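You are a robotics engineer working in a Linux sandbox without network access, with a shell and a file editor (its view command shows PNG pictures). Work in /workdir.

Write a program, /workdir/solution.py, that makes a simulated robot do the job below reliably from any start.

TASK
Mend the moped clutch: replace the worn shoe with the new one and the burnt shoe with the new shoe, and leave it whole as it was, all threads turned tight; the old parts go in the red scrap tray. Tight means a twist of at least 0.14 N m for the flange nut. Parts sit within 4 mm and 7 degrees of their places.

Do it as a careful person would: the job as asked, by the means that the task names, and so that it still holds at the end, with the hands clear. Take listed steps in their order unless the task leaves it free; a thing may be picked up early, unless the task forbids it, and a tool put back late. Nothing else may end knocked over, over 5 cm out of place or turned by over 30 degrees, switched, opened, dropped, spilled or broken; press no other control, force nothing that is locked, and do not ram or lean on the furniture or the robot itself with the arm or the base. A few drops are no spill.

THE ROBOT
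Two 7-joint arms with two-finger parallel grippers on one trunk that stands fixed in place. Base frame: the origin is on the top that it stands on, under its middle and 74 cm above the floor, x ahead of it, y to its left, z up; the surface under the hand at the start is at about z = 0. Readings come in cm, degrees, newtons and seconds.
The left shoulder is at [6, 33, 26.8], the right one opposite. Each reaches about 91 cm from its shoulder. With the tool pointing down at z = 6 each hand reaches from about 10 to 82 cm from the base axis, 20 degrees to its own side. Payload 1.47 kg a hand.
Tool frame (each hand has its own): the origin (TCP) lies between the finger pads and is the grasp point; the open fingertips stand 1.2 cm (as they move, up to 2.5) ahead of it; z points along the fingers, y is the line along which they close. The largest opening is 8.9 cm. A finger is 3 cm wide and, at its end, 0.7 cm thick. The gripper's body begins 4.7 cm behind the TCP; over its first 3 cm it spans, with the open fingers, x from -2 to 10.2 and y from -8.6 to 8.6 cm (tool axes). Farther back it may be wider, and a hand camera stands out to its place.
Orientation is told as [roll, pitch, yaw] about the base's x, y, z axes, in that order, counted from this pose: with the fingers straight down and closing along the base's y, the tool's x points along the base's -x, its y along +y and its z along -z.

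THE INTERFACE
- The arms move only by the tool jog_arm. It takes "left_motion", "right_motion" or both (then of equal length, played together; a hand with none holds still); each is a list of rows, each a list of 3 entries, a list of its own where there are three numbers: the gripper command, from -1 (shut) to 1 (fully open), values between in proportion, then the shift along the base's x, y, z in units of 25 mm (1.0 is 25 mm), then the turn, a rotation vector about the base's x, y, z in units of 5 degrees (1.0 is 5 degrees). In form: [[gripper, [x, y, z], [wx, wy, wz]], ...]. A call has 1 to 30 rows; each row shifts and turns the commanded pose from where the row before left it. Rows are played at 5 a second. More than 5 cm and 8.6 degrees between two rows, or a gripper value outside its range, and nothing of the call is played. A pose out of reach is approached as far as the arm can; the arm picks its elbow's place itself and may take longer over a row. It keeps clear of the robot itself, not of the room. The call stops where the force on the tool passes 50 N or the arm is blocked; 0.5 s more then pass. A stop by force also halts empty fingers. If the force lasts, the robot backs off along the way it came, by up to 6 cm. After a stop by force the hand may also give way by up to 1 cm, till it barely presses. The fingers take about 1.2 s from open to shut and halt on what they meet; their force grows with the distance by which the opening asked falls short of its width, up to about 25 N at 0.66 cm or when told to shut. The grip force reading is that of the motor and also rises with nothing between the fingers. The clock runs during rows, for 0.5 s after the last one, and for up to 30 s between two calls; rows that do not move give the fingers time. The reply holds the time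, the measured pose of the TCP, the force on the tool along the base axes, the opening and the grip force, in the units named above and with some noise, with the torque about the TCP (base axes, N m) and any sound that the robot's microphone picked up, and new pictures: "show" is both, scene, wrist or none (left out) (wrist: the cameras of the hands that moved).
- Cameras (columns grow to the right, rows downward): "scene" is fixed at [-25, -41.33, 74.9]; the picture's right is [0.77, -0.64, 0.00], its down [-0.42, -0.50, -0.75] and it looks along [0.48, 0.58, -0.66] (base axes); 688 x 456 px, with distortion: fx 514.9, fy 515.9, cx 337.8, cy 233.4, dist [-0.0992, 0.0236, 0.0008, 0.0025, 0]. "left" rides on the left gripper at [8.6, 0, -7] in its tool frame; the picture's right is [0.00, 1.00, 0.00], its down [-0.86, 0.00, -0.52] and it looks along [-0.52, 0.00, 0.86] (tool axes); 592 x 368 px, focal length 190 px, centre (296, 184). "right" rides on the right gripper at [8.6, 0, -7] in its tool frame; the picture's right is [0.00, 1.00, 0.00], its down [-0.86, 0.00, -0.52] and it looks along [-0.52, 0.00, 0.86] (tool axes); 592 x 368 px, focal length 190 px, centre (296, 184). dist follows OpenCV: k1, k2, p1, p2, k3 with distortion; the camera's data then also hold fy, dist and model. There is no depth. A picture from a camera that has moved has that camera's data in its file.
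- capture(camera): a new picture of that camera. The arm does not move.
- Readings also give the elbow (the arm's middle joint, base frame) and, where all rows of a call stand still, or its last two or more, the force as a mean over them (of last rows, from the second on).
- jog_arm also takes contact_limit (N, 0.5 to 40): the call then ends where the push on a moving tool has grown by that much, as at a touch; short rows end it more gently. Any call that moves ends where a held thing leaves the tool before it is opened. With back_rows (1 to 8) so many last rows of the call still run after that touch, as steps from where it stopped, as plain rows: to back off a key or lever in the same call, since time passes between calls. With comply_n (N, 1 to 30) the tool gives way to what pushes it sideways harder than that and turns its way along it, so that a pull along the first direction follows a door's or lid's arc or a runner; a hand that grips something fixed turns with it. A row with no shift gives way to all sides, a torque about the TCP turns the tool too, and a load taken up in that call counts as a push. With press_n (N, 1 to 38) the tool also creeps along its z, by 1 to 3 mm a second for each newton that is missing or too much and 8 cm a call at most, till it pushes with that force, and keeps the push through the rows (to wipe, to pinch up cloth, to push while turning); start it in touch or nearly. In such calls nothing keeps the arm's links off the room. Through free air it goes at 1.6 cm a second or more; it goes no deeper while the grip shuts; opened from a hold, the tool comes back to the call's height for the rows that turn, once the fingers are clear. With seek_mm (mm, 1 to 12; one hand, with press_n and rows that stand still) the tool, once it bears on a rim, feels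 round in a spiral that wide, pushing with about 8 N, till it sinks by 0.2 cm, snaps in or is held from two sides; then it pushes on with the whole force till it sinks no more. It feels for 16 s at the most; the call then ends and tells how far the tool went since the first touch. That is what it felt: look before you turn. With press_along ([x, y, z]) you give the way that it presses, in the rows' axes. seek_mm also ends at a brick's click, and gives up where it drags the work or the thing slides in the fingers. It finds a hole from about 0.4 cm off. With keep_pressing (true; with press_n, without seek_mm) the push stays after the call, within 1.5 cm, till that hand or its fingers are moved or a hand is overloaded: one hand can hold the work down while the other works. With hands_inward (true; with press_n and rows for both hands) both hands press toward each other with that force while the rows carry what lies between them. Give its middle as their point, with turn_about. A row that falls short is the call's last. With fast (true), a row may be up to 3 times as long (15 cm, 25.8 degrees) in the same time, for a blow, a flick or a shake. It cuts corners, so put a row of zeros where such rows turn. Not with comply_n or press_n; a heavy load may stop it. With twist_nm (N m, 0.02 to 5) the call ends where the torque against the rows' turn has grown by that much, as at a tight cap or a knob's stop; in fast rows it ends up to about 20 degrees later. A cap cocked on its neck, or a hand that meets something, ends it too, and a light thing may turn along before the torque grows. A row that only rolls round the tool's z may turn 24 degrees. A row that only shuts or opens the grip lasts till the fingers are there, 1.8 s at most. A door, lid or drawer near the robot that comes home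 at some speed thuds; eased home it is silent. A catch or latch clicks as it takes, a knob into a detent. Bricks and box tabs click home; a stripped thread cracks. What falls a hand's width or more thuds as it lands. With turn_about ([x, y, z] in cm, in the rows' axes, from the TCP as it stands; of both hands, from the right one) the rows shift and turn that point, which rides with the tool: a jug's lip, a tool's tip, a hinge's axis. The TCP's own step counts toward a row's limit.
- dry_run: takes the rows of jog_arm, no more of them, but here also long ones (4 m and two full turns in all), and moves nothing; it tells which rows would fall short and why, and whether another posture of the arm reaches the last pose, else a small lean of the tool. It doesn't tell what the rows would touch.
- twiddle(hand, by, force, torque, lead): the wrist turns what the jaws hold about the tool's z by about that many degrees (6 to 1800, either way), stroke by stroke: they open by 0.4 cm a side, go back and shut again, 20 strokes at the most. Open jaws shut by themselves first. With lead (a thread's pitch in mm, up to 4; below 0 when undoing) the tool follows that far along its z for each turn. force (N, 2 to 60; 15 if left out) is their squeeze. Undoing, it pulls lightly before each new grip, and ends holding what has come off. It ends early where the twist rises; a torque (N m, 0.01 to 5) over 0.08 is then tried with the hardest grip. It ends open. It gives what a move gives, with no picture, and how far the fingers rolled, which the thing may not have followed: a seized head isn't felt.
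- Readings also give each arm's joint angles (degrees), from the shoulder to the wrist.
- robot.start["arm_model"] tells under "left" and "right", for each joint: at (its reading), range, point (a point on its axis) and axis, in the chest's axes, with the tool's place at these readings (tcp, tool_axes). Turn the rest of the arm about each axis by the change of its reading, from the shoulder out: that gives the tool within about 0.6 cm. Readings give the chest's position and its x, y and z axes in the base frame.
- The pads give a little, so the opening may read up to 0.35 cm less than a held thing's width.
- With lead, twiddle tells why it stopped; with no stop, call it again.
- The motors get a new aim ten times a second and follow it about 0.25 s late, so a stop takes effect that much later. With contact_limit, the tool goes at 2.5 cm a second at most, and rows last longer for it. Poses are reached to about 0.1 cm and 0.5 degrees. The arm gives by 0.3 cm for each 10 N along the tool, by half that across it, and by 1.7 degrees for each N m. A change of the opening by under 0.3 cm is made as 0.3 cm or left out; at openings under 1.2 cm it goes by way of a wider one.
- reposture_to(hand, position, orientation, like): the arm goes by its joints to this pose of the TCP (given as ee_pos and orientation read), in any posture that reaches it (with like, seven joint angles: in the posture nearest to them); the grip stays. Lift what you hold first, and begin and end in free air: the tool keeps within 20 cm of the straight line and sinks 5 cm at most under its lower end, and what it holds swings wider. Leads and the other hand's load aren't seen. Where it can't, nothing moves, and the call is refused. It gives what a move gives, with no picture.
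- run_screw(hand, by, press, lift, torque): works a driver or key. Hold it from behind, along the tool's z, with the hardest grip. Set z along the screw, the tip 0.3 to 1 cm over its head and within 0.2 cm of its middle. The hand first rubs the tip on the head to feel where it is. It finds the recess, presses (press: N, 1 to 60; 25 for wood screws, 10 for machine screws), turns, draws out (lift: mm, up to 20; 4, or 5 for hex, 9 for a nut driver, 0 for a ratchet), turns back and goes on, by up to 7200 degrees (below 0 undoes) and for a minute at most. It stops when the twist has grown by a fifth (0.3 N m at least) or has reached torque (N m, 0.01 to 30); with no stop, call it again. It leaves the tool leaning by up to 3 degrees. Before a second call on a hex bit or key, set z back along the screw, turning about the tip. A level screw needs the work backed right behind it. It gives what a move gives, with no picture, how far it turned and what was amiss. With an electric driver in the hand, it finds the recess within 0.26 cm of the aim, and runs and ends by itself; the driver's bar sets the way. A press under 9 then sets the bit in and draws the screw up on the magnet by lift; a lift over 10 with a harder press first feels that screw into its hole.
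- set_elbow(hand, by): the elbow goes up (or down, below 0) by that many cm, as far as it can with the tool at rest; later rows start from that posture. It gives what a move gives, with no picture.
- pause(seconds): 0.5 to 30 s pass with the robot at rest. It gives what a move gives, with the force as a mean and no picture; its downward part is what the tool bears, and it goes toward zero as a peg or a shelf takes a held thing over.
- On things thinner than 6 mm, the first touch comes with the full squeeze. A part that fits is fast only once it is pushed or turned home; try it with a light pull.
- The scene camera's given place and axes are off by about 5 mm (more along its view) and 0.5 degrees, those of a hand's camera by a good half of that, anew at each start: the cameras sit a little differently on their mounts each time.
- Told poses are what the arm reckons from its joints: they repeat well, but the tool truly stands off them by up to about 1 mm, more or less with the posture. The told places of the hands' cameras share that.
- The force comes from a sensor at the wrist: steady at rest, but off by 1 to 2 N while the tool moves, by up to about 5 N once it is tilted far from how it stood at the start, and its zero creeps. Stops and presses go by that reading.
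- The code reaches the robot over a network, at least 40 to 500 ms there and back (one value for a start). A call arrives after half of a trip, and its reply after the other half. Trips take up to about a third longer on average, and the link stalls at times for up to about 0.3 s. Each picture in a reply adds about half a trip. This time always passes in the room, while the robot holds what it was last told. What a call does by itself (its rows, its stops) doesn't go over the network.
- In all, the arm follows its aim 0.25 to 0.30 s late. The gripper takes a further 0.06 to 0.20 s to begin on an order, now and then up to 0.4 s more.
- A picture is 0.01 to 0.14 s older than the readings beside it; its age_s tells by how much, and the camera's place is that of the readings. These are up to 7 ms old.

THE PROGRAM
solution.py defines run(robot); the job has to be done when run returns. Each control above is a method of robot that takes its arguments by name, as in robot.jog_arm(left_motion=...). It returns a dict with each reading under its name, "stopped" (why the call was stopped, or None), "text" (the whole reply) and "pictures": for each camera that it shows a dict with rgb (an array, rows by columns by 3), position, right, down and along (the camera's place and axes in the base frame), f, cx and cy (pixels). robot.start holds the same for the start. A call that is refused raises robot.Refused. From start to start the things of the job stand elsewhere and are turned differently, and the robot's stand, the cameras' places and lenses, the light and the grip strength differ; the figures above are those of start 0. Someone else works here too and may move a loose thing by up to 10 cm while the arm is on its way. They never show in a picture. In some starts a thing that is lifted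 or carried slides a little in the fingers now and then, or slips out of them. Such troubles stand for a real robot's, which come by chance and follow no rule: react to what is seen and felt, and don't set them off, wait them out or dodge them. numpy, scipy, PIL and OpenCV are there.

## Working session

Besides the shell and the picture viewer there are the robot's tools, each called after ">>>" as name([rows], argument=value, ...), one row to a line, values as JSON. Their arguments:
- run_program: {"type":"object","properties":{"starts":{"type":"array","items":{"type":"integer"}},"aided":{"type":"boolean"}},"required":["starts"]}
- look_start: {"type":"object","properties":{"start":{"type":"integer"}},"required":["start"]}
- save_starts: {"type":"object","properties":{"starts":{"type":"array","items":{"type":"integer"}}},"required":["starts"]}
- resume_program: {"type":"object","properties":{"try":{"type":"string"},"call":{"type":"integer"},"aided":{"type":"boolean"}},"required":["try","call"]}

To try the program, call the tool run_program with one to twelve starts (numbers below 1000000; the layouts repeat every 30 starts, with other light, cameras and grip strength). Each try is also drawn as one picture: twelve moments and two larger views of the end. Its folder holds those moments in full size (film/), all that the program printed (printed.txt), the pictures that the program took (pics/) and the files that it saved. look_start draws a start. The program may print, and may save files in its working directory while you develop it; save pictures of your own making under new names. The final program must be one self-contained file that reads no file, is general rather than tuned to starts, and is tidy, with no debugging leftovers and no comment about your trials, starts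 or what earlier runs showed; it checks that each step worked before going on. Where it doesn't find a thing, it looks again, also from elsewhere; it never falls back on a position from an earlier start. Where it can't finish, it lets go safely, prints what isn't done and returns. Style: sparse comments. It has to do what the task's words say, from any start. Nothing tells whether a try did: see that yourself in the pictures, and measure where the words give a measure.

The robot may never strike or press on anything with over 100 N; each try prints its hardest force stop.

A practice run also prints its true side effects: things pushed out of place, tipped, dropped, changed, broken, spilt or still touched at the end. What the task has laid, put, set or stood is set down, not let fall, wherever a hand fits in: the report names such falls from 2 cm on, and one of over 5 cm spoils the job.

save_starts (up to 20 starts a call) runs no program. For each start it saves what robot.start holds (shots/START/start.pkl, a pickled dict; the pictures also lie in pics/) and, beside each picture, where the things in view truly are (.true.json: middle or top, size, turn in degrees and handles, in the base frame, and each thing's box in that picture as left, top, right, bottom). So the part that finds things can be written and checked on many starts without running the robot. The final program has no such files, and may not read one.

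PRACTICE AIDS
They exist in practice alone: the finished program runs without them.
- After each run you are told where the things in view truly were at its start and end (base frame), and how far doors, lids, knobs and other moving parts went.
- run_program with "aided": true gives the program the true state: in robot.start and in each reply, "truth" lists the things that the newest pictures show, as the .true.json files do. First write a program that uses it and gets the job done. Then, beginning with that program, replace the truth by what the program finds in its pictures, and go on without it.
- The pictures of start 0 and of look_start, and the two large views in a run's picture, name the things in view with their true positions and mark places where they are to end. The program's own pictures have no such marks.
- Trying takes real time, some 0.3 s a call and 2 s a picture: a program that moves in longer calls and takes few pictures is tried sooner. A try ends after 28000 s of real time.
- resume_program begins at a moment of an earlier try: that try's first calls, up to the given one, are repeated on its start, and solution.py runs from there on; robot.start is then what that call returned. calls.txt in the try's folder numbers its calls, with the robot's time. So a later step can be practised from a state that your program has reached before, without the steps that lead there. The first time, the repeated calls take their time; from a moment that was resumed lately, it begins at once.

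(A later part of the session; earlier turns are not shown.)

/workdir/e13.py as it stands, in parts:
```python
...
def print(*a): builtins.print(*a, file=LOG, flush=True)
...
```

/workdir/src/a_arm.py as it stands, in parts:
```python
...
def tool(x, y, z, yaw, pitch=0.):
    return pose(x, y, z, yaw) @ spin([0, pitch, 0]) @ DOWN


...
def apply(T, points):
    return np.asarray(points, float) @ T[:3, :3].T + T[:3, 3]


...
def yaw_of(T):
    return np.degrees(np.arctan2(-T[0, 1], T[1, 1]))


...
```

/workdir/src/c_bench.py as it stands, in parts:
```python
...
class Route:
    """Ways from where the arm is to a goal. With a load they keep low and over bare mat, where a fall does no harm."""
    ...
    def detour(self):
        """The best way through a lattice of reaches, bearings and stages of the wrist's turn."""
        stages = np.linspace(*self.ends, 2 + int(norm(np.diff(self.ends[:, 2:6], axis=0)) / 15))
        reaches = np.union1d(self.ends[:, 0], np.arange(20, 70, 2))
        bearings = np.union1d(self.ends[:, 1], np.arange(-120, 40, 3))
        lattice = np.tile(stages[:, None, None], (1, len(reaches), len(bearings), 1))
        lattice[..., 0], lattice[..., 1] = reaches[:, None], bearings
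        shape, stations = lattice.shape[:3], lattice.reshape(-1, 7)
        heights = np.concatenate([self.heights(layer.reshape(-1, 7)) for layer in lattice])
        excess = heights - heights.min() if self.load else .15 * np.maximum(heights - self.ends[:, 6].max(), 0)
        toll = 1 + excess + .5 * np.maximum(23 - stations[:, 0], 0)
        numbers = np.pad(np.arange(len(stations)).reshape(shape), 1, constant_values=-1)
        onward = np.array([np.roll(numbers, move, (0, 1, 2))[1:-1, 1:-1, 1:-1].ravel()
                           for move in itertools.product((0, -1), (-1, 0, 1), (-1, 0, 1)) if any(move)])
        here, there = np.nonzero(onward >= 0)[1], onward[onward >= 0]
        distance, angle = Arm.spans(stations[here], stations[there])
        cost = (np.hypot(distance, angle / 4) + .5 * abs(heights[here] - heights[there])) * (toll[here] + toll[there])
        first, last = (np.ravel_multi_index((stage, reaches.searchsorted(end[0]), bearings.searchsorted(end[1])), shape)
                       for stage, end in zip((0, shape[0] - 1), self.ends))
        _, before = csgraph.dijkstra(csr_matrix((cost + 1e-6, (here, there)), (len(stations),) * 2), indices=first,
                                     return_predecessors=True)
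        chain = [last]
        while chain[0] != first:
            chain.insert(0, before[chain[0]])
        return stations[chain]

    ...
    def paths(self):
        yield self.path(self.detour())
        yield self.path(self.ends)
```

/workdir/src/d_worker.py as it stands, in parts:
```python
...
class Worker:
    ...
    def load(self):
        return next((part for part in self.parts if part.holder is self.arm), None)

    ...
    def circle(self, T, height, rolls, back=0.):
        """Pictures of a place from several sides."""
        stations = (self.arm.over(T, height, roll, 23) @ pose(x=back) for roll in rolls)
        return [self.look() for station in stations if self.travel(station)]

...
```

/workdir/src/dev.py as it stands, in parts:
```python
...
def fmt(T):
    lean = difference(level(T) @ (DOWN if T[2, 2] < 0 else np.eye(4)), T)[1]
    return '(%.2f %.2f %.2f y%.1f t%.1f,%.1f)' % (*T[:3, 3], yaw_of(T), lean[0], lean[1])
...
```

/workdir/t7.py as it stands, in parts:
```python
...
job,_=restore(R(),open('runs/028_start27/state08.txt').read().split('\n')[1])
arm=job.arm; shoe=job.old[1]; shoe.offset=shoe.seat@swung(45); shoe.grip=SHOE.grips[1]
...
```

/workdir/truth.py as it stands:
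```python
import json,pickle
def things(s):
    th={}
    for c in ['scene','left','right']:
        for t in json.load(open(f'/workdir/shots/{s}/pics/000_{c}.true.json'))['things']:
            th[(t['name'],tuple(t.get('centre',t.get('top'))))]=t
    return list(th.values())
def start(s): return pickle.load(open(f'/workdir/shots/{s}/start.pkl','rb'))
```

```bash
cd /workdir && cat src/d_worker.py
```

```text
# ---------------------------------------------------------------- handling

BENCH = (-8, 56, -40, 50)
AHEAD = pose(z=-3.2)
LOOKOUTS = [tool(26, 18, 30, 0, 31), tool(24, -6, 30, 0, 31), tool(36, -10, 29, 180), tool(36, 12, 29, 180),
            tool(33, 34, 29, 180), tool(28, 22, 29, 90), tool(16, 10, 29, 130), tool(28, -16, 29, 90)]


def righted(shape, grip, opening, most):
    """The pose on the mat, about the origin, that is nearest to upright with the tool leaning by most degrees or less."""
    x, y, z = -grip[:3, 2]
    lean = np.degrees(np.arccos(np.clip(z, -1, 1)))
    axis = np.array([y, -x, 0]) / np.hypot(x, y) if np.hypot(x, y) > 1e-3 else grip[:3, 1]
    hand = apply(grip, hand_points(opening))
    for angle in np.r_[np.arange(max(lean - most, 0), lean, 5), lean]:
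        T = spin(axis * angle)
        body = apply(T, shape.points)
        gap = body[:, 2].min() - apply(T, hand)[:, 2].min()
        if gap < .9:
            break
    return pose(*-body.mean(0)[:2], max(gap, 0) - body[:, 2].min()) @ T if angle or gap > .2 else EYE


class Worker:
    """Looks for parts and moves them with the left arm."""

    def __init__(self, robot):
        self.robot = robot
        self.arm = Arm(robot, 'left')
        self.camera_error = EYE
        self.parts = []
        self.floor = self.plate = self.held_by = None

    @property
    def load(self):
        return next((part for part in self.parts if part.holder is self.arm), None)

    def solids(self, but=()):
        return [solid for part in self.parts if part not in but and part.holder not in but for solid in part.solids]

    def look(self):
        picture = self.robot.capture(camera='left')['pictures']['left']
        return View(picture, self.camera_error, self.arm.pose, self.arm.width)

    # ---- getting about

    def glide(self, goal, end=None):
        arm = self.arm
        self.floor.update(self.solids(but=[arm]))
        for path in Route(arm, self.floor, self.load, goal).paths():
            low = max(T[2, 3] for T in path) < max(30, goal[2, 3], arm.z) + 2
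            if low and arm.reaches(path + ([] if end is None else line(goal, end))):
                note('   path', len(path), ' '.join('%.0f' % T[2, 3] for T in path) if self.load else '')
                arm.follow(path)
                note('   at', fmt(arm.pose), arm.reading('joint angles').round())
                return True
        return False

    def straighten(self):
        """Brings the elbow upright again, at the nearest place that is easy for the arm."""
        arm = self.arm
        self.floor.update(self.solids(but=[arm]))
        easy = arm.over(arm.aim, arm.z, np.clip(arm.roll(arm.aim), -130, 130), 24)
        lift = self.floor.lift(easy[None], Route(arm, self.floor, self.load, easy).points, np.array([9]), 3.3)[0]
        easy = raised(easy, max(lift + 2, 0))
        if not self.glide(easy):
            arm.go(at_height(arm.aim, max(arm.z, 28)))
            easy = at_height(easy, arm.z)
        arm.reposture(easy)

    def travel(self, goal, end=None):
        """Goes to goal over everything in the way; False if goal, or end after it, is out of reach."""
        if self.arm.swivel < (65 if self.load else 40) and self.glide(goal, end):
            return True
        if self.arm.swivel < 15:
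            return False
        self.straighten()
        return self.glide(goal, end)

    def must_travel(self, goal):
        if not self.travel(goal):
            raise Mishap('there is no way to a place that the hand has to get to')

    def overviews(self):
        """Pictures of the whole bench from above."""
        arm = self.arm
        arm.go(at_height(arm.aim, max(arm.z, 30)))
        if not self.load:
            arm.opening = OPEN
        arm.reposture(LOOKOUTS[0])
        for lookout in LOOKOUTS:
            path = arm.sweep(lookout, 4.5)
            if arm.reaches(path):
                arm.follow(path)
                yield self.look()

    # ---- finding things

    def sightings(self, shape, views, area=BENCH, height=0., cell=.3):
        """Distinct poses at which the views show a shape, the surest first."""
        found = []
        for view in views:
            for score, T in spot(shape, view, area, height, cell):
                hiding = [apply(T, solid) for solid in shape.solids + shape.covers]
                fit = Fit([(shape, EYE)], [view], T, (.5, .5, 0, 0, 0, 6), hiding, (4, 3, 2, 1.5))
                if fit.good:
                    found.append((score * fit.share ** 2, fit.pose))
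        ranked = [T for _, T in sorted(found, key=lambda sighting: -sighting[0])]
        return [T for k, T in enumerate(ranked) if all(apart(T, other) > shape.spacing / 2 for other in ranked[:k])]

    def refit(self, part, views, spread, reaches=(6, 4, 2.5, 1.5)):
        """Corrects the pose of a part that is about where it is thought to be."""
        fit = Fit([(part.shape, EYE)], views, part.pose, spread, self.solids(), reaches)
        note('refit', part.name, fit, part.pose)
        if fit.good:
            part.place(fit.pose, part.holder)
        return fit.good

    def sight_clutch(self):
        """Takes a picture and sets the clutch where it is for the arm's present posture."""
        view = self.look()
        self.refit(self.plate, [view], (.1, .1, .07, 0, 0, .1))
        return view

    def sight_load(self, view):
        """Finds how the held part sits in the fingers."""
        part, pinch = self.load, self.arm.pose @ pose(z=1.7)
        offset = inv(pinch) @ part.pose
        for slide in itertools.product((0, .6, -.6), [0], (0, .5), [0], (0, 10, -10), [0]):
            fit = Fit([(part.shape, offset)], [view], pinch @ nudge(slide), part.shape.play, part.solids,
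                      (10, 7, 4, 2.5, 1.5))
            note('held', part.name, fit, pinch)
            if fit.good:
                part.place(fit.pose @ offset, self.arm)
                return True
        return False

    def recognise(self, part, view, reach):
        """Looks in one picture for a loose part within reach of where it was."""
        shape, was = part.shape, part.pose
        if self.refit(part, [view], (.4, .4, .03, 0, 0, 4)):
            return True
        x, y = was[:2, 3]
        twins = [other.pose for other in self.parts if other.shape is shape and other is not part]
        area = (max(x - reach, BENCH[0]), min(x + reach, BENCH[1]), max(y - reach, BENCH[2]), min(y + reach, BENCH[3]))
        for T in self.sightings(shape, [view], area):
            if all(apart(T, twin) > shape.spacing / 2 for twin in twins):
                part.place(pose(*T[:3, 3], yaw_of(was) + wrap(yaw_of(T) - yaw_of(was), shape.period)))
                note('   moved', part.name, fmt(was), fmt(part.pose))
                return True
        return False

    def search(self, part):
        if not any(self.recognise(part, view, 99) for view in self.overviews()):
            raise Mishap(f'the {part.name} is not to be seen')

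    def circle(self, T, height, rolls, back=0.):
        """Pictures of a place from several sides."""
        stations = (self.arm.over(T, height, roll, 23) @ pose(x=back) for roll in rolls)
        return [self.look() for station in stations if self.travel(station)]

    def evidence(self, part, view):
        """How much each pixel speaks for the part being there."""
        others = [other for other in self.parts if other is not part]
        hue = cv2.morphologyEx(view.colours[part.shape.hue], cv2.MORPH_CLOSE, np.ones((4, 4), np.uint8))
        taken = view.cover(self.solids(but=[part]) + ROBOT)
        alike = view.cover([s for other in others if other.shape.hue == part.shape.hue for s in other.solids] + ROBOT, 2)
        return np.where(view.fingers, 0, hue * ~alike - (1 - hue) * np.where(taken, .4, 1)).astype(np.float32)

    def examine(self, part, views, reach):
        """Finds how a fallen part lies, within reach of where it is thought to be; False if it is not there."""
        shape = part.shape
        self.floor.update(self.solids(but=[part]))
        T, score = match_outline(shape, views, [self.evidence(part, view) for view in views], part.pose, reach, self.floor)
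        note('examine', part.name, len(views), score, fmt(T), tilt_of(T))
        if score < .25:
            return False
        part.place(T)
        if tilt_of(T) < 50:
            yaws = np.arange(0, shape.period, 15) if shape.period < 90 else [0]
            fit = max((Fit([(shape, EYE)], views, T @ pose(yaw=yaw), (.3, .3, .3, 6, 6, 6), self.solids())
                       for yaw in yaws), key=lambda fit: fit.share)
            note('   edges', fit, T)
            if fit.good:
                part.place(fit.pose)
            if abs(part.pose[2, 3]) < .3 and tilt_of(part.pose) < 6:
                part.place(at_height(level(part.pose), 0))
        return True

    def locate(self, part):
        """Finds a part that may have fallen anywhere near where it was."""
        arm = self.arm
        part.place(at_height(level(part.pose), 0))
        arm.go(at_height(arm.aim, max(arm.z, 19)))
        arm.opening = OPEN
        views = self.circle(part.pose, 19, (130, 45, -45, -130))
        if not (len(views) > 1 and self.examine(part, views, 20) or self.examine(part, list(self.overviews()), 45)):
            raise Mishap(f'the {part.name} is not to be seen')
        body = apply(part.pose, part.shape.points)
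        views = self.circle(pose(*body.mean(0)), max(body[:, 2].max() + 7, 13), (-130, -65, 0, 65, 130), 3)
        if len(views) > 2:
            self.examine(part, views, 3)

    # ---- picking up and putting down

    def approach(self, part, grips, rise):
        """Brings the hand to rise before the best of the grips that can be had, and returns that grip."""
        arm, options = self.arm, []
        self.floor.update(self.solids(but=[part, part.holder or part]))
        for grip in grips:
            T = part.pose @ grip.pose
            room = self.floor.room(apply(T, hand_points(grip.opening)))
            if room >= 0 and arm.strain(T) < 50:
                options.append((grip.cost + arm.strain(T) + 20 * (grip is not part.grip) + 14 / (room + .25), grip))
        for cost, grip in sorted(options, key=lambda option: option[0])[:30]:
            T, arm.opening = part.pose @ grip.pose, grip.opening
            if self.travel(raised(T @ AHEAD, rise - 3.2), T):
                note('approach', part.name, cost, len(options), grip.width, fmt(T))
                return grip
        raise Mishap(f'the {part.name} is out of reach')

    def grasp(self, part, grip):
        """Goes down over the part and shuts the fingers; backs off if it is not between them."""
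        arm, hover, goal = self.arm, self.arm.aim, part.pose @ grip.pose
        above = at_height(goal @ AHEAD, arm.z)
        arm.follow(line(arm.aim, above) + line(above, goal @ AHEAD, .5), contact_limit=5)
        arm.settle(goal @ AHEAD, .07)
        arm.lower(goal, 4, .35)
        offset, short = inv(arm.pose) @ part.pose, arm.z - goal[2, 3]
        if short < .4 and abs(arm.grip(0) - grip.width) < .6:
            arm.holds, part.holder, part.offset, self.held_by = True, arm, offset, grip
            note('gripped', part.name, arm.width, short, arm.reading('wrist_force'))
            return True
        note('missed', part.name, arm.width, short)
        arm.grip(grip.opening)
        arm.follow(line(arm.aim, arm.aim @ AHEAD, .8) + line(arm.aim @ AHEAD, hover))
        return False

    def odd_grips(self, part):
        """Grips for a part that lies anyhow, those that let it be turned upright being the cheaper."""
        skin, T = part.shape.skin[0], part.pose
        for (point, axis, width), side, lean, depth in itertools.product(
                part.shape.pinches, (1, -1), (0, 15, -15, 28, -28), (1.1, .7, .3)):
            x, y, z = side * T[:3, :3] @ axis
            if abs(z) < .65:
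                opening = width + 1.3
                hand = tool(*apply(T, point), np.degrees(np.arctan2(-x, y))) @ spin([np.degrees(np.arcsin(-z)), 0, 0])
                hand = hand @ spin([0, lean, 0]) @ pose(z=depth - fingertip(opening))
                along, across, ahead = apply(inv(hand) @ T, skin).T
                struck = (abs(along) < 1.6) & (ahead < fingertip(opening)) & (abs(abs(across) - opening / 2 - 1) < 1.2)
                if not struck.any() and ahead.min() > -4:
                    grip = inv(T) @ hand
                    cost = .3 * tilt_of(hand @ DOWN) + 20 * abs(z) - 12 * depth + 2 * norm(skin.mean(0) - point)
                    yield Grip(grip, width, opening, cost + .3 * tilt_of(righted(part.shape, grip, opening, 75)))

    def pick(self, part):
        """Picks a loose part up, if possible with its own grip."""
        for _ in range(8):
            if not part.upright:
                if self.grasp(part, self.approach(part, list(self.odd_grips(part)), 5)):
                    return self.draw(part)
                self.locate(part)
                continue
            grip, was = self.approach(part, part.shape.grips, 6.5), part.pose
            if not self.recognise(part, self.look(), 13):
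                self.locate(part)
                continue
            shift, rotation = difference(was @ grip.pose, part.pose @ grip.pose)
            if norm(shift) < 1.2 and norm(rotation) < 10 and self.grasp(part, grip):
                return
        raise Mishap(f'the {part.name} could not be picked up')

    def reach_for(self, part, rise):
        """Hovers over a part on the clutch and takes a close look."""
        part.grip = self.approach(part, part.shape.grips[:part.shape.seated_grips], rise)
        self.refit(part, [self.sight_clutch()], (.1, .1, .03, 0, 0, 2), (3, 2, 1.5))

    def draw(self, part):
        """Lifts the held part straight off what it lies on."""
        rise = part.shape.rise + .5 if apart(part.pose, self.plate.pose) < 6 else 2
        if self.arm.follow(line(self.arm.aim, raised(self.arm.aim, rise), .35), contact_limit=20):
            self.release(part, part.pose)
            raise Mishap(f'the {part.name} is stuck')

    def lift_off(self, part):
        for _ in range(3):
            self.reach_for(part, 6)
            if self.grasp(part, part.grip):
                return self.draw(part)
        raise Mishap(f'the {part.name} could not be gripped')

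    def fetch(self, part):
        """Gets the part in hand from wherever it is."""
        if part.holder is self.plate:
            self.lift_off(part)
        elif part is not self.load:
            self.pick(part)

    def release(self, part, T, holder=None):
        part.place(T, holder)
        self.arm.grip(self.held_by.opening)
        self.arm.follow(line(self.arm.aim, raised(self.arm.aim @ pose(z=-2.5), .5), .6))

    def set_down(self, part, place, holder=None):
        """Lowers the held part till it stands; False if it meets something too early."""
        arm, hover = self.arm, self.arm.aim
        goal = place @ inv(part.offset)
        if arm.follow(line(arm.aim, raised(goal, 1.2), .4), contact_limit=4):
            arm.go(hover)
            return False
        arm.lower(raised(goal, -.8 if tilt_of(place) < 3 else 0), 2.5, .18)
        note('set down', part.name, arm.z - goal[2, 3], fmt(part.pose), fmt(arm.pose))
        self.release(part, pose(*part.pose[:2, 3] - place[:2, 3]) @ place, holder)
        return True

    def carry(self, part, places):
        """Carries the held part over the first of the places that is in reach, and returns that place."""
        within = (T for T in places if self.arm.strain(T @ inv(part.offset)) < 9)
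        for place in itertools.islice(within, 16):
            goal = place @ inv(part.offset)
            if self.travel(raised(goal, 3.5), goal):
                return place
        raise Mishap(f'there is no place for the {part.name}')

    def park(self, part):
        """Sets the held part down on free mat, as near to upright as may be, where its own grip can be had."""
        arm, shape, opening, taken = self.arm, part.shape, self.held_by.opening, []
        rest = righted(shape, inv(part.offset), opening, 75)
        points = np.vstack([shape.points, apply(inv(part.offset), hand_points(opening))])
        own = np.vstack([shape.points, apply(part.grip.pose, hand_points(part.grip.opening))])
        points = np.vstack([apply(rest, points), own]) + [0, 0, .05]
        for _ in range(4):
            self.floor.update(self.solids(but=[arm]) + taken)
            ranked = []
            for x, y in itertools.product(range(10, 52, 2), range(-36, 44, 2)):
                if 23 < arm.bearing(pose(x, y))[0] < 66 and self.floor.room(np.array([[x, y, 0.]])) == 4:
                    for turn in range(-180, 180, 30):
                        T = pose(x, y, 0, yaw_of(arm.pose) - yaw_of(rest @ inv(part.offset)) + turn)
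                        room = self.floor.room(apply(T, points))
                        if room > 0:
                            ranked.append((30 / room + .3 * apart(T, self.plate.pose) + abs(turn) / 90, T))
            ranked = (T for _, T in sorted(ranked, key=lambda option: option[0]))
            place = self.carry(part, (T @ rest for T in ranked if arm.strain(T @ part.grip.pose) < 4))
            if self.set_down(part, place):
                if self.held_by not in shape.grips:
                    self.locate(part)
                elif not part.upright:
                    part.place(at_height(level(part.pose), 0))
                return
            taken += [apply(place, prism(ring(6), 0, 3))]
        raise Mishap(f'the {part.name} could not be set down')

    def insert(self, part, seat):
        """Lowers the held part onto its seat on the clutch; True if it has gone home."""
        arm, shape = self.arm, part.shape
        self.must_travel(raised(self.plate.pose @ seat @ inv(part.offset), shape.rise + .7))
        for miss in [np.zeros(3)] * 2 + list(ring(.13, n=4)):
            if not self.sight_load(self.sight_clutch()) and miss.any():
                break
            goal = pose(*miss) @ self.plate.pose @ seat @ inv(part.offset)
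            arm.settle(raised(goal, shape.rise))
            note('insert', part.name, fmt(goal), fmt(arm.pose))
            arm.lower(raised(goal, -.25), shape.push, .15 if shape.rise < 3 else .25)
            note('   down', arm.z - goal[2, 3], fmt(arm.pose), arm.reading('wrist_force'), arm.reading('moment'))
            if arm.z < goal[2, 3] + shape.home:
                return True
            arm.follow(line(arm.aim, raised(goal, shape.rise + .4), .5))
        return False

    def bring_home(self, part, seat):
        """Ends with the part held on its seat; if the grip is of no use, it is set down and gripped anew."""
        for _ in range(8):
            self.fetch(part)
            if self.held_by is part.grip and self.insert(part, seat):
                return
            self.park(part)
        raise Mishap(f'the {part.name} does not go into its place')

    def sits(self, part, seat, turn=5.):
        """Checks from two sides that a part lies on its seat, and notes where it is."""
        views = self.circle(self.plate.pose, 16, (45, -45))
        if not views:
            raise Mishap('the clutch is not to be seen')
        self.refit(self.plate, views, (.1, .1, .07, 0, 0, .1))
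        if not self.refit(part, views, (.15, .15, .3, 4, 4, 3)):
            self.locate(part)
            return False
        error = inv(seat) @ part.offset
        note('sits', part.name, fmt(error))
        if error[2, 3] > .4 or tilt_of(error) > 5:
            return False
        part.offset = at_height(level(part.offset), seat[2, 3])
        self.refit(part, views, (.1, .1, .03, 0, 0, 2), (3, 2, 1.5))
        note('     ', part.name, fmt(inv(seat) @ part.offset))
        return apart(seat, part.offset) < .3 and abs(wrap(yaw_of(part.offset) - yaw_of(seat))) < turn
```

```bash
cd /workdir && cat src/e_repair.py; cat src/dev.py; cat mk3.sh
```

```text
# ---------------------------------------------------------------- the repair

BELL_SEAT, NUT_SEAT = pose(z=3.56), pose(z=8.6)
SHOE_SEATS = [pose(z=3.5, yaw=yaw) for yaw in (-90, 90)]
SPRING_SEATS = [pose(yaw=yaw) @ pose(y=2.728, z=5.34) for yaw in (-5, 175)]
SWING = 45.
THREAD, PITCH, TORQUE = .85, 1.25, .22


def swung(angle):
    """A shoe's move as it swings out about its pin."""
    return pose(*PIVOT, -angle) @ pose(*-PIVOT)


class Repair(Worker):
    def add(self, name, shape, offset, holder=None):
        self.parts.append(Part(name, shape, offset, holder))
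        return self.parts[-1]

    def survey(self):
        right = Arm(self.robot, 'right')
        right.go(at_height(right.aim, 36))
        right.reposture(tool(38, -38, 36, 180))
        self.views = []
        for view in self.overviews():
            self.views.append(view)
            if len(self.views) >= 5:
                plates, trays, shoes = (self.sightings(shape, self.views, cell=.4) for shape in (PLATE, TRAY, SHOE))
                if plates and trays and len(shoes) > 1:
                    break
        else:
            raise Mishap('the clutch, the tray and two new shoes are not all to be seen')
        self.plate = self.add('clutch', PLATE, pose(*plates[0][:3, 3], wrap(yaw_of(plates[0]), 180)))
        self.tray = self.add('scrap tray', TRAY, trays[0])
        self.new = [self.add('new shoe', SHOE, T) for T in shoes[:2]]
        self.old = [self.add('old shoe', OLD_SHOE, seat, self.plate) for seat in SHOE_SEATS]
        self.springs = [self.add('spring', SPRING, seat, self.plate) for seat in SPRING_SEATS]
        self.bell = self.add('bell', BELL, BELL_SEAT, self.plate)
        self.nut = self.add('nut', NUT, NUT_SEAT, self.plate)
        self.floor = Floor(self.views, self.solids())

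    def calibrate(self):
        """Finds how the hand camera sits on its mount from four sides of the clutch."""
        views = self.circle(self.plate.pose, 17, (135, 45, -45, -135))
        members = [(PLATE, EYE), (BELL, BELL_SEAT), (NUT, NUT_SEAT)]
        fit = views and Fit(members, views, self.plate.pose, (1, 1, 0, 0, 0, 3), self.solids(),
                            (10, 8, 6, 4, 2.5, 1.5, 1.5), (.3,) * 6)
        if len(views) < 3 or not fit.good:
            raise Mishap('the clutch does not look as it should')
        note('calibrated', len(views), fit, self.plate.pose, fit.mount[:3, 3], difference(EYE, fit.mount)[1])
        self.camera_error = fit.mount
        self.plate.place(fit.pose)
        for view in self.views:
            view.camera = view.camera @ fit.mount
        for part in [self.tray] + self.new:
            self.refit(part, self.views, (.5, .5, 0, 0, 0, 3))

    def undo_nut(self):
        arm, nut = self.arm, self.nut
        self.reach_for(nut, 3.5)
        arm.settle(raised(nut.pose @ nut.grip.pose, 2))
        arm.lower(nut.pose @ nut.grip.pose)
        for _ in range(6):
            stopped = arm.call('twiddle', hand=arm.hand, by=-1800, force=30, lead=-PITCH)
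            note('twiddle', stopped, fmt(arm.pose), arm.width)
            if 'come off' in stopped:
                arm.opening, arm.holds, self.held_by = 0, True, nut.grip
                nut.holder, nut.offset = arm, inv(nut.grip.pose)
                return self.draw(nut)
        raise Mishap('the nut does not come off')

    def put_aside(self, part):
        if part is self.nut and part.holder is self.plate:
            self.undo_nut()
        for _ in range(6):
            if part.upright:
                return
            self.fetch(part)
            self.park(part)
        raise Mishap(f'the {part.name} does not come to lie upright')

    def tell_shoes_apart(self):
        """Puts the worn shoe first: the burnt one is the darker."""
        self.must_travel(self.arm.over(self.plate.pose, 17))
        view = self.sight_clutch()
        faces = {shoe: apply(shoe.pose, SHOE.face)[None] for shoe in self.old}
        self.old.sort(key=lambda shoe: -np.median(view.sample(view.light, faces[shoe])))
        note('shades', [float(np.median(view.sample(view.light, faces[shoe]))) for shoe in self.old], fmt(self.old[0].pose))
        self.old[0].name, self.old[1].name = 'worn shoe', 'burnt shoe'

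    def swing(self, shoe, end):
        """Swings a shoe about its pin to an angle, lifting it a little by its free post."""
        arm = self.arm

        def pinch(angle, side, lift=0.):
            return self.plate.pose @ shoe.seat @ swung(angle) @ tool(*POSTS[1, :2], 4.55 + lift, side)

        def angle():
            return wrap(yaw_of(shoe.seat) - yaw_of(shoe.offset))

        sides = sorted((156.25, -23.75), key=lambda side: max(arm.strain(pinch(a, side)) for a in (0, SWING)))
        for _ in range(3):
            arm.opening = 2.
            side = next((side for side in sides if self.travel(pinch(angle(), side, 4.5), pinch(end, side))), None)
            if side is None:
                raise Mishap(f'the {shoe.name} is out of reach')
            self.refit(shoe, [self.sight_clutch()], (.1, .1, .1, 2, 2, 3))
            start = angle()
            arm.settle(pinch(start, side, 1.4), .08)
            arm.lower(pinch(start, side))
            done = .25 < arm.grip(0) < .7
            if done:
                path = [pinch(a, side, .3) for a in np.linspace(start, end, 2 + int(abs(end - start) / 3.5))]
                done = not arm.follow(line(arm.aim, path[0], .15) + path, contact_limit=12)
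                if done:
                    arm.settle(pinch(end, side, .3), limit=4)
                    arm.lower(pinch(end, side, .08), 5)
                shoe.offset = shoe.seat @ swung(end + wrap(yaw_of(pinch(end, side)) - yaw_of(arm.pose)))
            note('swung', done, start, arm.width, fmt(arm.pose), fmt(pinch(end, side)), arm.reading('wrist_force'))
            arm.grip(2.)
            arm.follow(line(arm.aim, raised(arm.aim, 2), .6))
            if done:
                return
        raise Mishap(f'the {shoe.name} does not swing on its pin')

    def scrap(self, shoe):
        """Lays the held shoe in the tray, as far back as it goes."""
        grip, opening = inv(shoe.offset), self.held_by.opening
        rest = righted(shoe.shape, grip, opening, 30 if tilt_of(grip @ DOWN) < 30 else 0)
        rest = pose(*-apply(rest, shoe.shape.points).mean(0)[:2]) @ rest
        points = np.vstack([shoe.shape.points, apply(grip, hand_points(opening))])
        for _ in range(5):
            self.floor.update(self.solids(but=[self.arm]))
            ranked = []
            for x, y, yaw in itertools.product(np.arange(-6, 6.1, .5), (-2, -1, 0, 1, 2), range(0, 360, 15)):
                T = self.tray.pose @ pose(x, y, .4, yaw) @ rest
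                room = self.floor.room(apply(T, points))
                if room > 0:
                    ranked.append((6 / min(room, 1) - apply(T, shoe.shape.points)[:, 0].min(), T))
            place = self.carry(shoe, (T for _, T in sorted(ranked, key=lambda option: option[0])))
            was, view = self.tray.pose, self.look()
            if self.held_by in SHOE.grips:
                self.sight_load(view)
            if not self.refit(self.tray, [view], (.4, .4, 0, 0, 0, 3), (14, 9, 6, 4, 2.5, 1.5)):
                self.search(self.tray)
            elif self.set_down(shoe, self.tray.pose @ inv(was) @ place, self.tray):
                return
        raise Mishap(f'the {shoe.name} could not be laid in the tray')

    def remove_shoe(self, k):
        shoe = self.old[k]
        if shoe.holder is self.plate and abs(wrap(yaw_of(shoe.seat) - yaw_of(shoe.offset)) - SWING) > 4:
            self.swing(shoe, SWING)
        if shoe.holder is not self.tray:
            self.fetch(shoe)
            self.scrap(shoe)

    def fit_shoe(self, k):
        shoe = self.new[k]
        shoe.seat, shoe.grip = self.old[k].seat, self.old[k].grip
        for _ in range(4):
            if shoe.holder is not self.plate:
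                self.bring_home(shoe, shoe.seat @ swung(SWING))
                self.release(shoe, shoe.pose, self.plate)
            self.swing(shoe, 0)
            if self.sits(shoe, shoe.seat, 1.3):
                return
        raise Mishap('a new shoe does not sit right')

    def refit_part(self, part, seat):
        for _ in range(4):
            self.bring_home(part, seat)
            self.release(part, self.plate.pose @ seat, self.plate)
            if self.sits(part, seat):
                return
        raise Mishap(f'the {part.name} does not sit right')

    def fit_spring(self, k):
        spring = self.springs[k]
        posts = np.vstack([apply(shoe.offset, POSTS) for shoe in self.new])
        ends = np.array([posts[norm(posts - eye, axis=1).argmin()] for eye in apply(spring.seat, SPRING.eyes)])
        x, y, _ = ends[0] - ends[1]
        note('span', np.hypot(x, y))
        self.refit_part(spring, pose(*ends.mean(0)[:2], spring.seat[2, 3], np.degrees(np.arctan2(y, x))))

    def fit_nut(self):
        arm, nut = self.arm, self.nut
        self.bring_home(nut, raised(nut.seat, THREAD))
        arm.holds = False
        nut.place(nut.pose, self.plate)
        for _ in range(6):
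            stopped = arm.call('twiddle', hand=arm.hand, by=1800, force=30, lead=PITCH, torque=TORQUE)
            note('twiddle', stopped, fmt(arm.pose), arm.width, arm.reply['text'][-300:])
            if stopped:
                break
        gap = arm.z - (self.plate.pose @ nut.seat @ nut.grip.pose)[2, 3]
        self.release(nut, self.plate.pose @ nut.seat, self.plate)
        note('gap', gap)
        if 'torque asked for' not in stopped or gap > .3:
            raise Mishap('the nut is not tight')

    def steps(self):
        yield 'finding the parts', self.survey
        yield 'measuring the clutch', self.calibrate
        for part in [self.nut, self.bell] + self.springs:
            yield f'taking the {part.name} off', partial(self.put_aside, part)
        yield 'telling the old shoes apart', self.tell_shoes_apart
        for k, old in enumerate(self.old):
            yield f'scrapping the {old.name}', partial(self.remove_shoe, k)
            yield f'fitting a new shoe for the {old.name}', partial(self.fit_shoe, k)
        for k in (0, 1):
            yield 'hooking a spring on', partial(self.fit_spring, k)
        yield 'putting the bell on', partial(self.refit_part, self.bell, BELL_SEAT)
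        yield 'tightening the nut', self.fit_nut

    def persist(self, step):
        """Does a step, and goes on with it after a slip."""
        for _ in range(4):
            try:
                return step()
            except Dropped:
                note('DROPPED', self.load.name, fmt(self.load.pose), self.arm.width)
                self.locate(self.load)
        raise Mishap('the part keeps slipping out of the fingers')

    def withdraw(self):
        if self.load:
            self.park(self.load)
        self.arm.go(at_height(self.arm.aim, max(self.arm.z, 24)))


import builtins, pickle, base64, traceback, time, zlib
LOG = open('log.txt', 'w')
CALLS = [0]
CLOCK = [0.]
TRUTH = {}
def fmt(T):
    lean = difference(level(T) @ (DOWN if T[2, 2] < 0 else np.eye(4)), T)[1]
    return '(%.2f %.2f %.2f y%.1f t%.1f,%.1f)' % (*T[:3, 3], yaw_of(T), lean[0], lean[1])
def note(*a):
    out, a = [], list(a)
    while a:
        x = a.pop(0)
        if isinstance(x, Fit):
            T = a.pop(0); s, r = difference(T, x.pose)
            if T[2, 2] < 0: s, r = T[:3, :3].T @ s, T[:3, :3].T @ r
            x = '%s n%d %.2f d%s r%s' % ('ok' if x.good else 'BAD', x.count, x.share, s.round(2), r.round(1))
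        elif isinstance(x, np.ndarray): x = x.round(2)
        elif isinstance(x, float): x = round(x, 2)
        elif isinstance(x, str): x = x.replace('\n', ' | ')
        out.append(x)
    builtins.print('[%d %.0f]' % (CALLS[0], CLOCK[0]), *out, file=LOG, flush=True)
class Spy:
    def __init__(self, robot): self.r = robot; self.start = robot.start; self.Refused = robot.Refused
    def __getattr__(self, name):
        def call(**k):
            CALLS[0] += 1
            job = JOB[0]
            if name == 'jog_arm' and SLIP and job.load and job.arm.holds and 'contact_limit' not in k and len(k['left_motion']) > 7 and SLIPS.get(id(job.load), 0) < SLIP[0] and RNG.random() < SLIP[1]:
                n = RNG.integers(1, min(len(k['left_motion']), SLIP[2])); SLIPS[id(job.load)] = SLIPS.get(id(job.load), 0) + 1
                rows = k['left_motion'][:n + 3]
                for row in rows[n:]: row[0] = min(1., 2 * (job.arm.width + .8) / OPEN - 1)
                self.r.jog_arm(left_motion=rows); k = dict(left_motion=[[-1, [0, 0, 0], [0, 0, 0]]] * 2); CALLS[0] += 1
                note('INJECT', job.load.name, int(n))
            reply = getattr(self.r, name)(**k)
            CLOCK[0] = reply.get('t', CLOCK[0])
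            if name == 'capture' and k['camera'] == 'left':
                arm = JOB[0].arm
                pickle.dump((reply['pictures']['left'], arm.pose, arm.width, JOB[0].camera_error, [(p.name, type(p.shape).__name__, p.pose, getattr(p.holder, 'name', 'arm' if p.holder else None)) for p in JOB[0].parts], reply.get('truth')), open('c%03d.pkl' % CALLS[0], 'wb'))
                TRUTH['t'] = reply.get('truth')
            if name == 'dry_run' and 'fall short' in reply['text']: note('   short:', reply['text'].split('(row')[1][:70].replace('\n', ' '))
            if name == 'jog_arm' and reply['stopped'] and 'contact_limit' not in k: note('   STOP', reply['stopped'][:70], reply['left_ee_pos'], reply['left_width'])
            if name != 'capture' and name != 'dry_run' and 'sound' in reply['text'].lower(): note('   SOUND', [l for l in reply['text'].split('\n') if 'sound' in l.lower()])
            return reply
        return call
_examine = Worker.examine
def examine(self, part, views, reach):
    pickle.dump(dict(views=[(v.rgb.astype(np.uint8), v.camera, v.focal, v.centre, v.fingers) for v in views], reach=reach, k=self.parts.index(part), hills=self.floor.hills.astype(np.float16), truth=TRUTH.get('t'),
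                     parts=[(p.name, type(p.shape).__name__, p.pose) for p in self.parts]), open('e%03d.pkl' % CALLS[0], 'wb'))
    ok = _examine(self, part, views, reach)
    mid = apply(part.pose, (part.shape.points.min(0) + part.shape.points.max(0)) / 2)
    true = [t for t in TRUTH.get('t') or [] if part.name in t['name'] and 'centre' in t]
    true = min(true, key=lambda t: norm(mid - t['centre'])) if true else None
    note('   found', part.name, ok, mid, 'yaw %.0f tilt %.0f' % (yaw_of(part.pose), tilt_of(part.pose)), 'TRUE', true and (true['centre'], true['yaw'], true.get('tilt')))
    return ok
Worker.examine = examine
JOB = [None]
SLIP, SLIPS, RNG = None, {}, np.random.default_rng()
SHAPES = dict(PLATE=PLATE, TRAY=TRAY, SHOE=SHOE, OLD_SHOE=OLD_SHOE, SPRING=SPRING, NUT=NUT, BELL=BELL)
def save(job, k):
    P = job.parts
    def ref(v):
        if isinstance(v, Part): return ('part', P.index(v))
        if isinstance(v, list) and v and isinstance(v[0], Part): return ('parts', [P.index(p) for p in v])
        return ('plain', v)
    d = dict(step=k, calls=CALLS[0], start={n: job.robot.start[n] for n in ('arm_model', 'chest position', 'chest axes')},
             arm={n: v for n, v in vars(job.arm).items() if n in ('aim', 'opening', 'holds')},
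             hills=job.floor.hills.astype(np.float16),
             parts=[(p.name, [n for n, s in SHAPES.items() if s is p.shape][0], p.offset, p.seat,
                     None if p.grip is None else p.shape.grips.index(p.grip),
                     'arm' if p.holder is job.arm else P.index(p.holder) if p.holder else None) for p in P],
             rest={n: ref(v) for n, v in vars(job).items() if n not in ('robot', 'arm', 'parts', 'floor', 'views', 'held_by')})
    open('state%02d.txt' % k, 'w').write('%d\n%s' % (CALLS[0], base64.b64encode(zlib.compress(pickle.dumps(d))).decode()))
def restore(robot, text):
    d = pickle.loads(zlib.decompress(base64.b64decode(text)))
    CALLS[0] = d['calls']
    robot.start = {**robot.pause(seconds=.5), **d['start']}
    job = Repair(robot); vars(job.arm).update(d['arm'])
    for name, shape, offset, seat, grip, _ in d['parts']:
        p = job.add(name, SHAPES[shape], offset); p.seat = seat; p.grip = None if grip is None else p.shape.grips[grip]
    for p, row in zip(job.parts, d['parts']): p.holder = job.arm if row[5] == 'arm' else None if row[5] is None else job.parts[row[5]]
    for n, (kind, v) in d['rest'].items(): setattr(job, n, job.parts[v] if kind == 'part' else [job.parts[i] for i in v] if kind == 'parts' else v)
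    job.camera_error = getattr(job, 'mount', job.camera_error)
    job.floor = Floor.__new__(Floor); job.floor.hills = d['hills'].astype(np.float32); job.floor.update(job.solids())
    return job, d['step'] + 1
def run(robot):
    robot = Spy(robot); t0 = time.time()
    job, first = restore(robot, STATE) if STATE else (Repair(robot), 0)
    JOB[0] = job
    try:
        for k, (name, step) in enumerate(job.steps()):
            if first <= k <= LAST:
                note('=====', k, name, 'real %.0f' % (time.time() - t0))
                job.persist(step); save(job, k)
        job.withdraw(); note('END', 'real %.0f' % (time.time() - t0)); print('END')
    except Exception as e:
        note('FAILED', repr(e), [(f.name, f.lineno) for f in traceback.extract_tb(e.__traceback__)]); print('FAILED', repr(e))
#!/bin/bash
# usage: mk3.sh last [run_folder state_number]
cd /workdir; cat src/a_arm.py src/b_vision.py src/c_bench.py src/d_worker.py src/e_repair.py src/dev.py > solution.py
echo "LAST = $1" >> solution.py
if [ -n "$2" ]; then f=runs/$2/state$(printf %02d $3).txt; echo "STATE = '$(tail -1 $f)'" >> solution.py; echo "resume $2 at call $(head -1 $f)"; else echo "STATE = None" >> solution.py; fi
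python -c "import ast;ast.parse(open('/workdir/solution.py').read())"; python -m pyflakes solution.py 2>/dev/null
exit 0
```

```bash
cd /workdir && cat lib.py t7.py show.py; ls runs | tail -12; nproc
```

```text
import pickle,glob,sys,time,json
for f in ['a_arm','b_vision','c_bench','d_worker','e_repair']: exec(open(f'/workdir/src/{f}.py').read())
def note(*a): pass
def fmt(T):
    lean = difference(level(T) @ (DOWN if T[2, 2] < 0 else np.eye(4)), T)[1]
    return '(%.2f %.2f %.2f y%.1f t%.1f,%.1f)' % (*T[:3, 3], yaw_of(T), lean[0], lean[1])
SH={type(s).__name__:s for s in (PLATE,TRAY,SHOE,OLD_SHOE,SPRING,NUT,BELL)}
exec(open('/workdir/lib.py').read())
from truth import start
import base64,zlib
exec(open('/workdir/src/dev.py').read().replace("open('log.txt', 'w')","sys.stdout"))
class R:
    start=start(27)
    def pause(self,**k): return self.start
job,_=restore(R(),open('runs/028_start27/state08.txt').read().split('\n')[1])
arm=job.arm; shoe=job.old[1]; shoe.offset=shoe.seat@swung(45); shoe.grip=SHOE.grips[1]
T=raised(shoe.pose@shoe.grip.pose,2.7); arm.aim=T
arm.reply=dict(arm.reply); arm.reply.update({'left_ee_pos':T[:3,3],'left_orientation':angles_of(T),'left_width':3,'left_joint angles':[0,0,0,0,0,0,arm.roll(T)]}); arm.opening=0
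shoe.holder,shoe.offset=arm,inv(shoe.grip.pose); job.held_by=shoe.grip
job.floor.update(job.solids(but=[arm]))
t=time.time(); r=Route(arm,job.floor,shoe,tool(12,-17,6.6,100)); p=next(r.paths()); print(time.time()-t,len(p))
print(' '.join('(%.0f %.0f %.1f y%.0f)'%(*T[:3,3],yaw_of(T)) for T in p))
print(max(norm(difference(A,B)[0]) for A,B in zip([arm.aim]+p,p)),max(norm(difference(A,B)[1]) for A,B in zip([arm.aim]+p,p)))
for sh,T in ((SHOE,spin([90,0,0])),(SHOE,spin([-90,0,0])),(SHOE,spin([162,0,0])),(NUT,spin([90,0,0])),(NUT,spin([180,0,0])),(SPRING,spin([97,0,0])),(BELL,spin([25,0,0])),(BELL,spin([90,0,0])),(BELL,spin([165,0,0]))):
    T=pose(30,20,-apply(T,sh.points)[:,2].min())@T; part=Part('x',sh,T); t=time.time(); gs=list(job.odd_grips(part))
    gs=[g for g in gs if apply(T@g.pose,hand_points(g.opening))[:,2].min()>0]
    if gs:
        g=min(gs,key=lambda g:g.cost); rest=righted(sh,g.pose,g.opening,75)
        print(type(sh).__name__,round(tilt_of(T)),len(gs),'%.1fs cost %.0f w%.1f'%(time.time()-t,g.cost,g.width),fmt(T@g.pose),'rest tilt %.0f tool %.0f'%(tilt_of(rest),tilt_of(rest@g.pose@DOWN)))
    else: print(type(sh).__name__,round(tilt_of(T)),'none')
# overlay of believed part poses on saved captures:  show.py run c1 c2 ... [-s scale] [--crop]
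exec(open('/workdir/lib.py').read())
import argparse
a=argparse.ArgumentParser();a.add_argument('run');a.add_argument('n',nargs='+',type=int);a.add_argument('-s',type=float,default=1.5);a.add_argument('-c',type=int,default=2);a.add_argument('--crop',type=int,nargs=4,default=[116,0,476,300]);a.add_argument('--raw',action='store_true');a.add_argument('-g',type=float,default=.75)
a=a.parse_args(); ims=[]
for n in a.n:
    pic,T,w,M,parts,truth=pickle.load(open(f'/workdir/runs/{a.run}/c{n:03d}.pkl','rb')); v=View(pic,M,T,w)
    x0,y0,x1,y1=a.crop
    im=cv2.resize(np.ascontiguousarray(pic['rgb'][y0:y1,x0:x1,::-1]),None,fx=a.s,fy=a.s,interpolation=cv2.INTER_CUBIC); im=(255*(im/255.)**a.g).astype(np.uint8)
    if not a.raw:
        for name,sh,P,h in parts:
            e=SH[sh].edges(apply(inv(P),v.camera[:3,3]))
            for x,y in (v.project(apply(P,e[:,:3]))+.5-[x0,y0])*a.s:
                if 0<=x<im.shape[1] and 0<=y<im.shape[0]: im[int(y),int(x)]=(0,255,0) if h!='arm' else (255,0,255)
    cv2.putText(im,str(n),(4,14),0,.5,(0,255,255),1); ims.append(im)
while len(ims)%a.c: ims.append(ims[0]*0)
cv2.imwrite('/workdir/v/m.png',np.vstack([np.hstack(ims[k:k+a.c]) for k in range(0,len(ims),a.c)]))
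023_start26
023_start27
024_start1
025_start27
026_start27
027_start2
028_start20
028_start24
028_start26
028_start27
028_start4
028_start7
2
```

```bash
cd /workdir && ./mk3.sh 99 && python t7.py 2>&1 | cut -c1-1500
```

```text
0.284313440322876 24
(10 7 10.1 y-152) (10 7 11.3 y-152) (10 7 12.5 y-152) (10 7 13.7 y-152) (10 6 14.2 y-152) (11 4 14.5 y-152) (11 1 14.5 y-152) (11 -1 14.5 y-152) (12 -3 13.2 y-152) (12 -4 11.2 y-153) (12 -5 9.3 y-159) (12 -7 7.2 y-166) (12 -8 6.5 y-174) (11 -9 7.2 y178) (11 -10 7.2 y170) (11 -11 6.5 y162) (11 -12 6.5 y154) (12 -14 6.5 y147) (12 -15 6.5 y139) (12 -16 6.5 y131) (12 -17 6.5 y123) (12 -17 6.3 y115) (12 -17 6.1 y107) (12 -17 6.6 y100)
2.449160010877366 7.837312034807551
Shoe 90 90 0.1s cost -4 w1.8 (30.32 19.10 6.19 y-180.0 t0.0,0.0) rest tilt 20 tool 70
Shoe 90 178 0.1s cost -1 w2.4 (33.70 20.90 6.54 y-90.0 t0.0,0.0) rest tilt 15 tool 75
Shoe 162 30 0.0s cost 34 w2.8 (27.79 17.31 3.44 y-36.4 t-20.6,-3.4) rest tilt 101 tool 75
Nut 90 20 0.1s cost -2 w2.0 (30.00 18.89 2.79 y90.0 t15.0,-0.0) rest tilt 5 tool 70
Nut 180 24 0.2s cost 39 w2.0 (30.00 20.00 2.82 y-105.0 t0.0,0.0) rest tilt 140 tool 40
Spring 97 2 0.2s cost 11 w6.1 (30.00 19.90 1.94 y90.0 t0.0,0.0) rest tilt 47 tool 50
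Bell 25 210 0.1s cost 1 w3.1 (30.00 17.41 7.78 y-90.0 t28.0,0.0) rest tilt 0 tool 3
Bell 90 178 0.1s cost 1 w3.4 (32.40 18.30 11.04 y-180.0 t0.0,0.0) rest tilt 15 tool 75
Bell 165 none
```

```bash
cd /workdir && cat > t8.py <<'EOF'
exec(open('/workdir/t7.py').read().split('t=time.time(); r=Route')[0])
def draw(job,paths,name='v/m.png'):
    h=job.floor.layers[0]; im=cv2.applyColorMap(np.clip(h*20,0,255).astype(np.uint8),cv2.COLORMAP_JET); s=4
    im=cv2.resize(im,None,fx=s,fy=s,interpolation=cv2.INTER_NEAREST)
    for p in paths:
        for T in p:
            c=((T[:2,3]-job.floor.corner[:2])/.5*s).astype(int); cv2.circle(im,(int(c[1]),int(c[0])),2,(255,255,255),-1)
            if job.load:
                c=((apply(T@job.load.offset,job.load.shape.points).mean(0)[:2]-job.floor.corner[:2])/.5*s).astype(int); cv2.circle(im,(int(c[1]),int(c[0])),2,(0,0,0),-1)
    cv2.imwrite(name,im[::-1,::-1][100:800])
r=Route(arm,job.floor,shoe,tool(12,-17,6.6,100)); p=next(r.paths()); draw(job,[p]); print(fmt(job.plate.pose),fmt(arm.aim))
EOF
python t8.py
```

```text
(14.39 3.12 0.00 y-0.1 t0.0,0.0) (10.05 7.49 8.95 y-152.1 t0.0,0.0)
```

View /workdir/v/m.png

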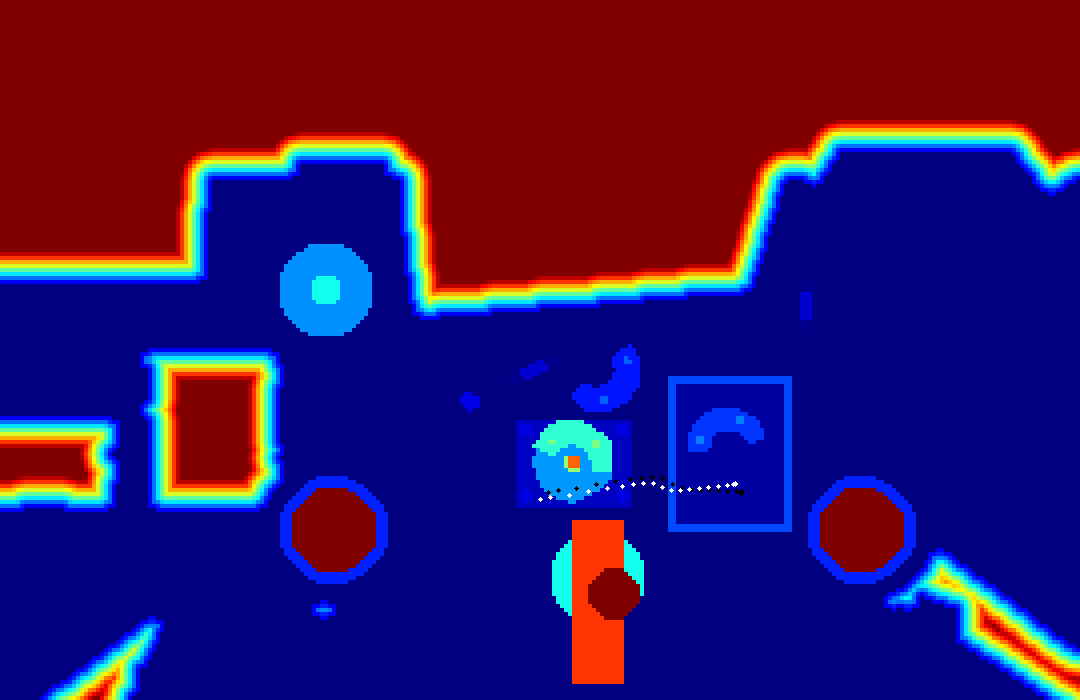

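```bash
cd /workdir && grep -h -H "DROPPED" runs/*/log.txt | cut -c1-160; python - <<'EOF'
import re
s=open('/workdir/src/c_bench.py').read()
s=s.replace("toll = 1 + excess + .5 *","toll = 1 + excess + .4 * excess ** 2 + .5 *")
open('/workdir/src/c_bench.py','w').write(s)
EOF
cat >> t8.py <<'EOF'
print(len(p),' '.join('(%.0f %.0f %.1f y%.0f)'%(*T[:3,3],yaw_of(T)) for T in p))
EOF
python t8.py
```

```text
runs/028_start24/log.txt:[206 559] DROPPED burnt shoe (16.68 5.64 11.02 y30.6 t-0.0,0.1) 0.0
runs/028_start26/log.txt:[56 269] DROPPED bell (44.00 -7.97 3.54 y-0.2 t-0.2,-0.2) 0.0
runs/028_start26/log.txt:[152 419] DROPPED new shoe (33.40 35.07 8.78 y-38.6 t0.0,-0.1) 0.0
runs/028_start26/log.txt:[170 448] DROPPED new shoe (33.10 31.50 6.68 y-35.9 t0.0,-0.1) 0.0
runs/028_start27/log.txt:[200 502] DROPPED burnt shoe (11.68 4.12 12.06 y44.8 t-0.1,-0.0) 0.0
(14.39 3.12 0.00 y-0.1 t0.0,0.0) (10.05 7.49 8.95 y-152.1 t0.0,0.0)
29 (10 9 8.2 y-152) (10 10 9.4 y-157) (11 12 8.7 y-165) (11 13 6.9 y-170) (13 14 6.1 y-169) (15 13 6.1 y-176) (16 13 6.1 y176) (17 14 6.0 y168) (18 14 6.1 y160) (19 13 6.1 y152) (21 12 6.1 y144) (23 10 6.1 y140) (23 9 6.1 y132) (25 7 6.1 y129) (26 5 6.1 y129) (27 3 6.8 y128) (27 1 7.6 y126) (26 -0 9.4 y125) (26 -2 8.1 y123) (25 -4 6.8 y121) (24 -6 6.8 y118) (23 -8 6.5 y116) (22 -10 7.0 y113) (20 -11 7.2 y111) (18 -12 7.2 y108) (16 -14 7.2 y105) (14 -16 6.9 y103) (13 -17 6.1 y101) (12 -17 6.6 y100)
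```

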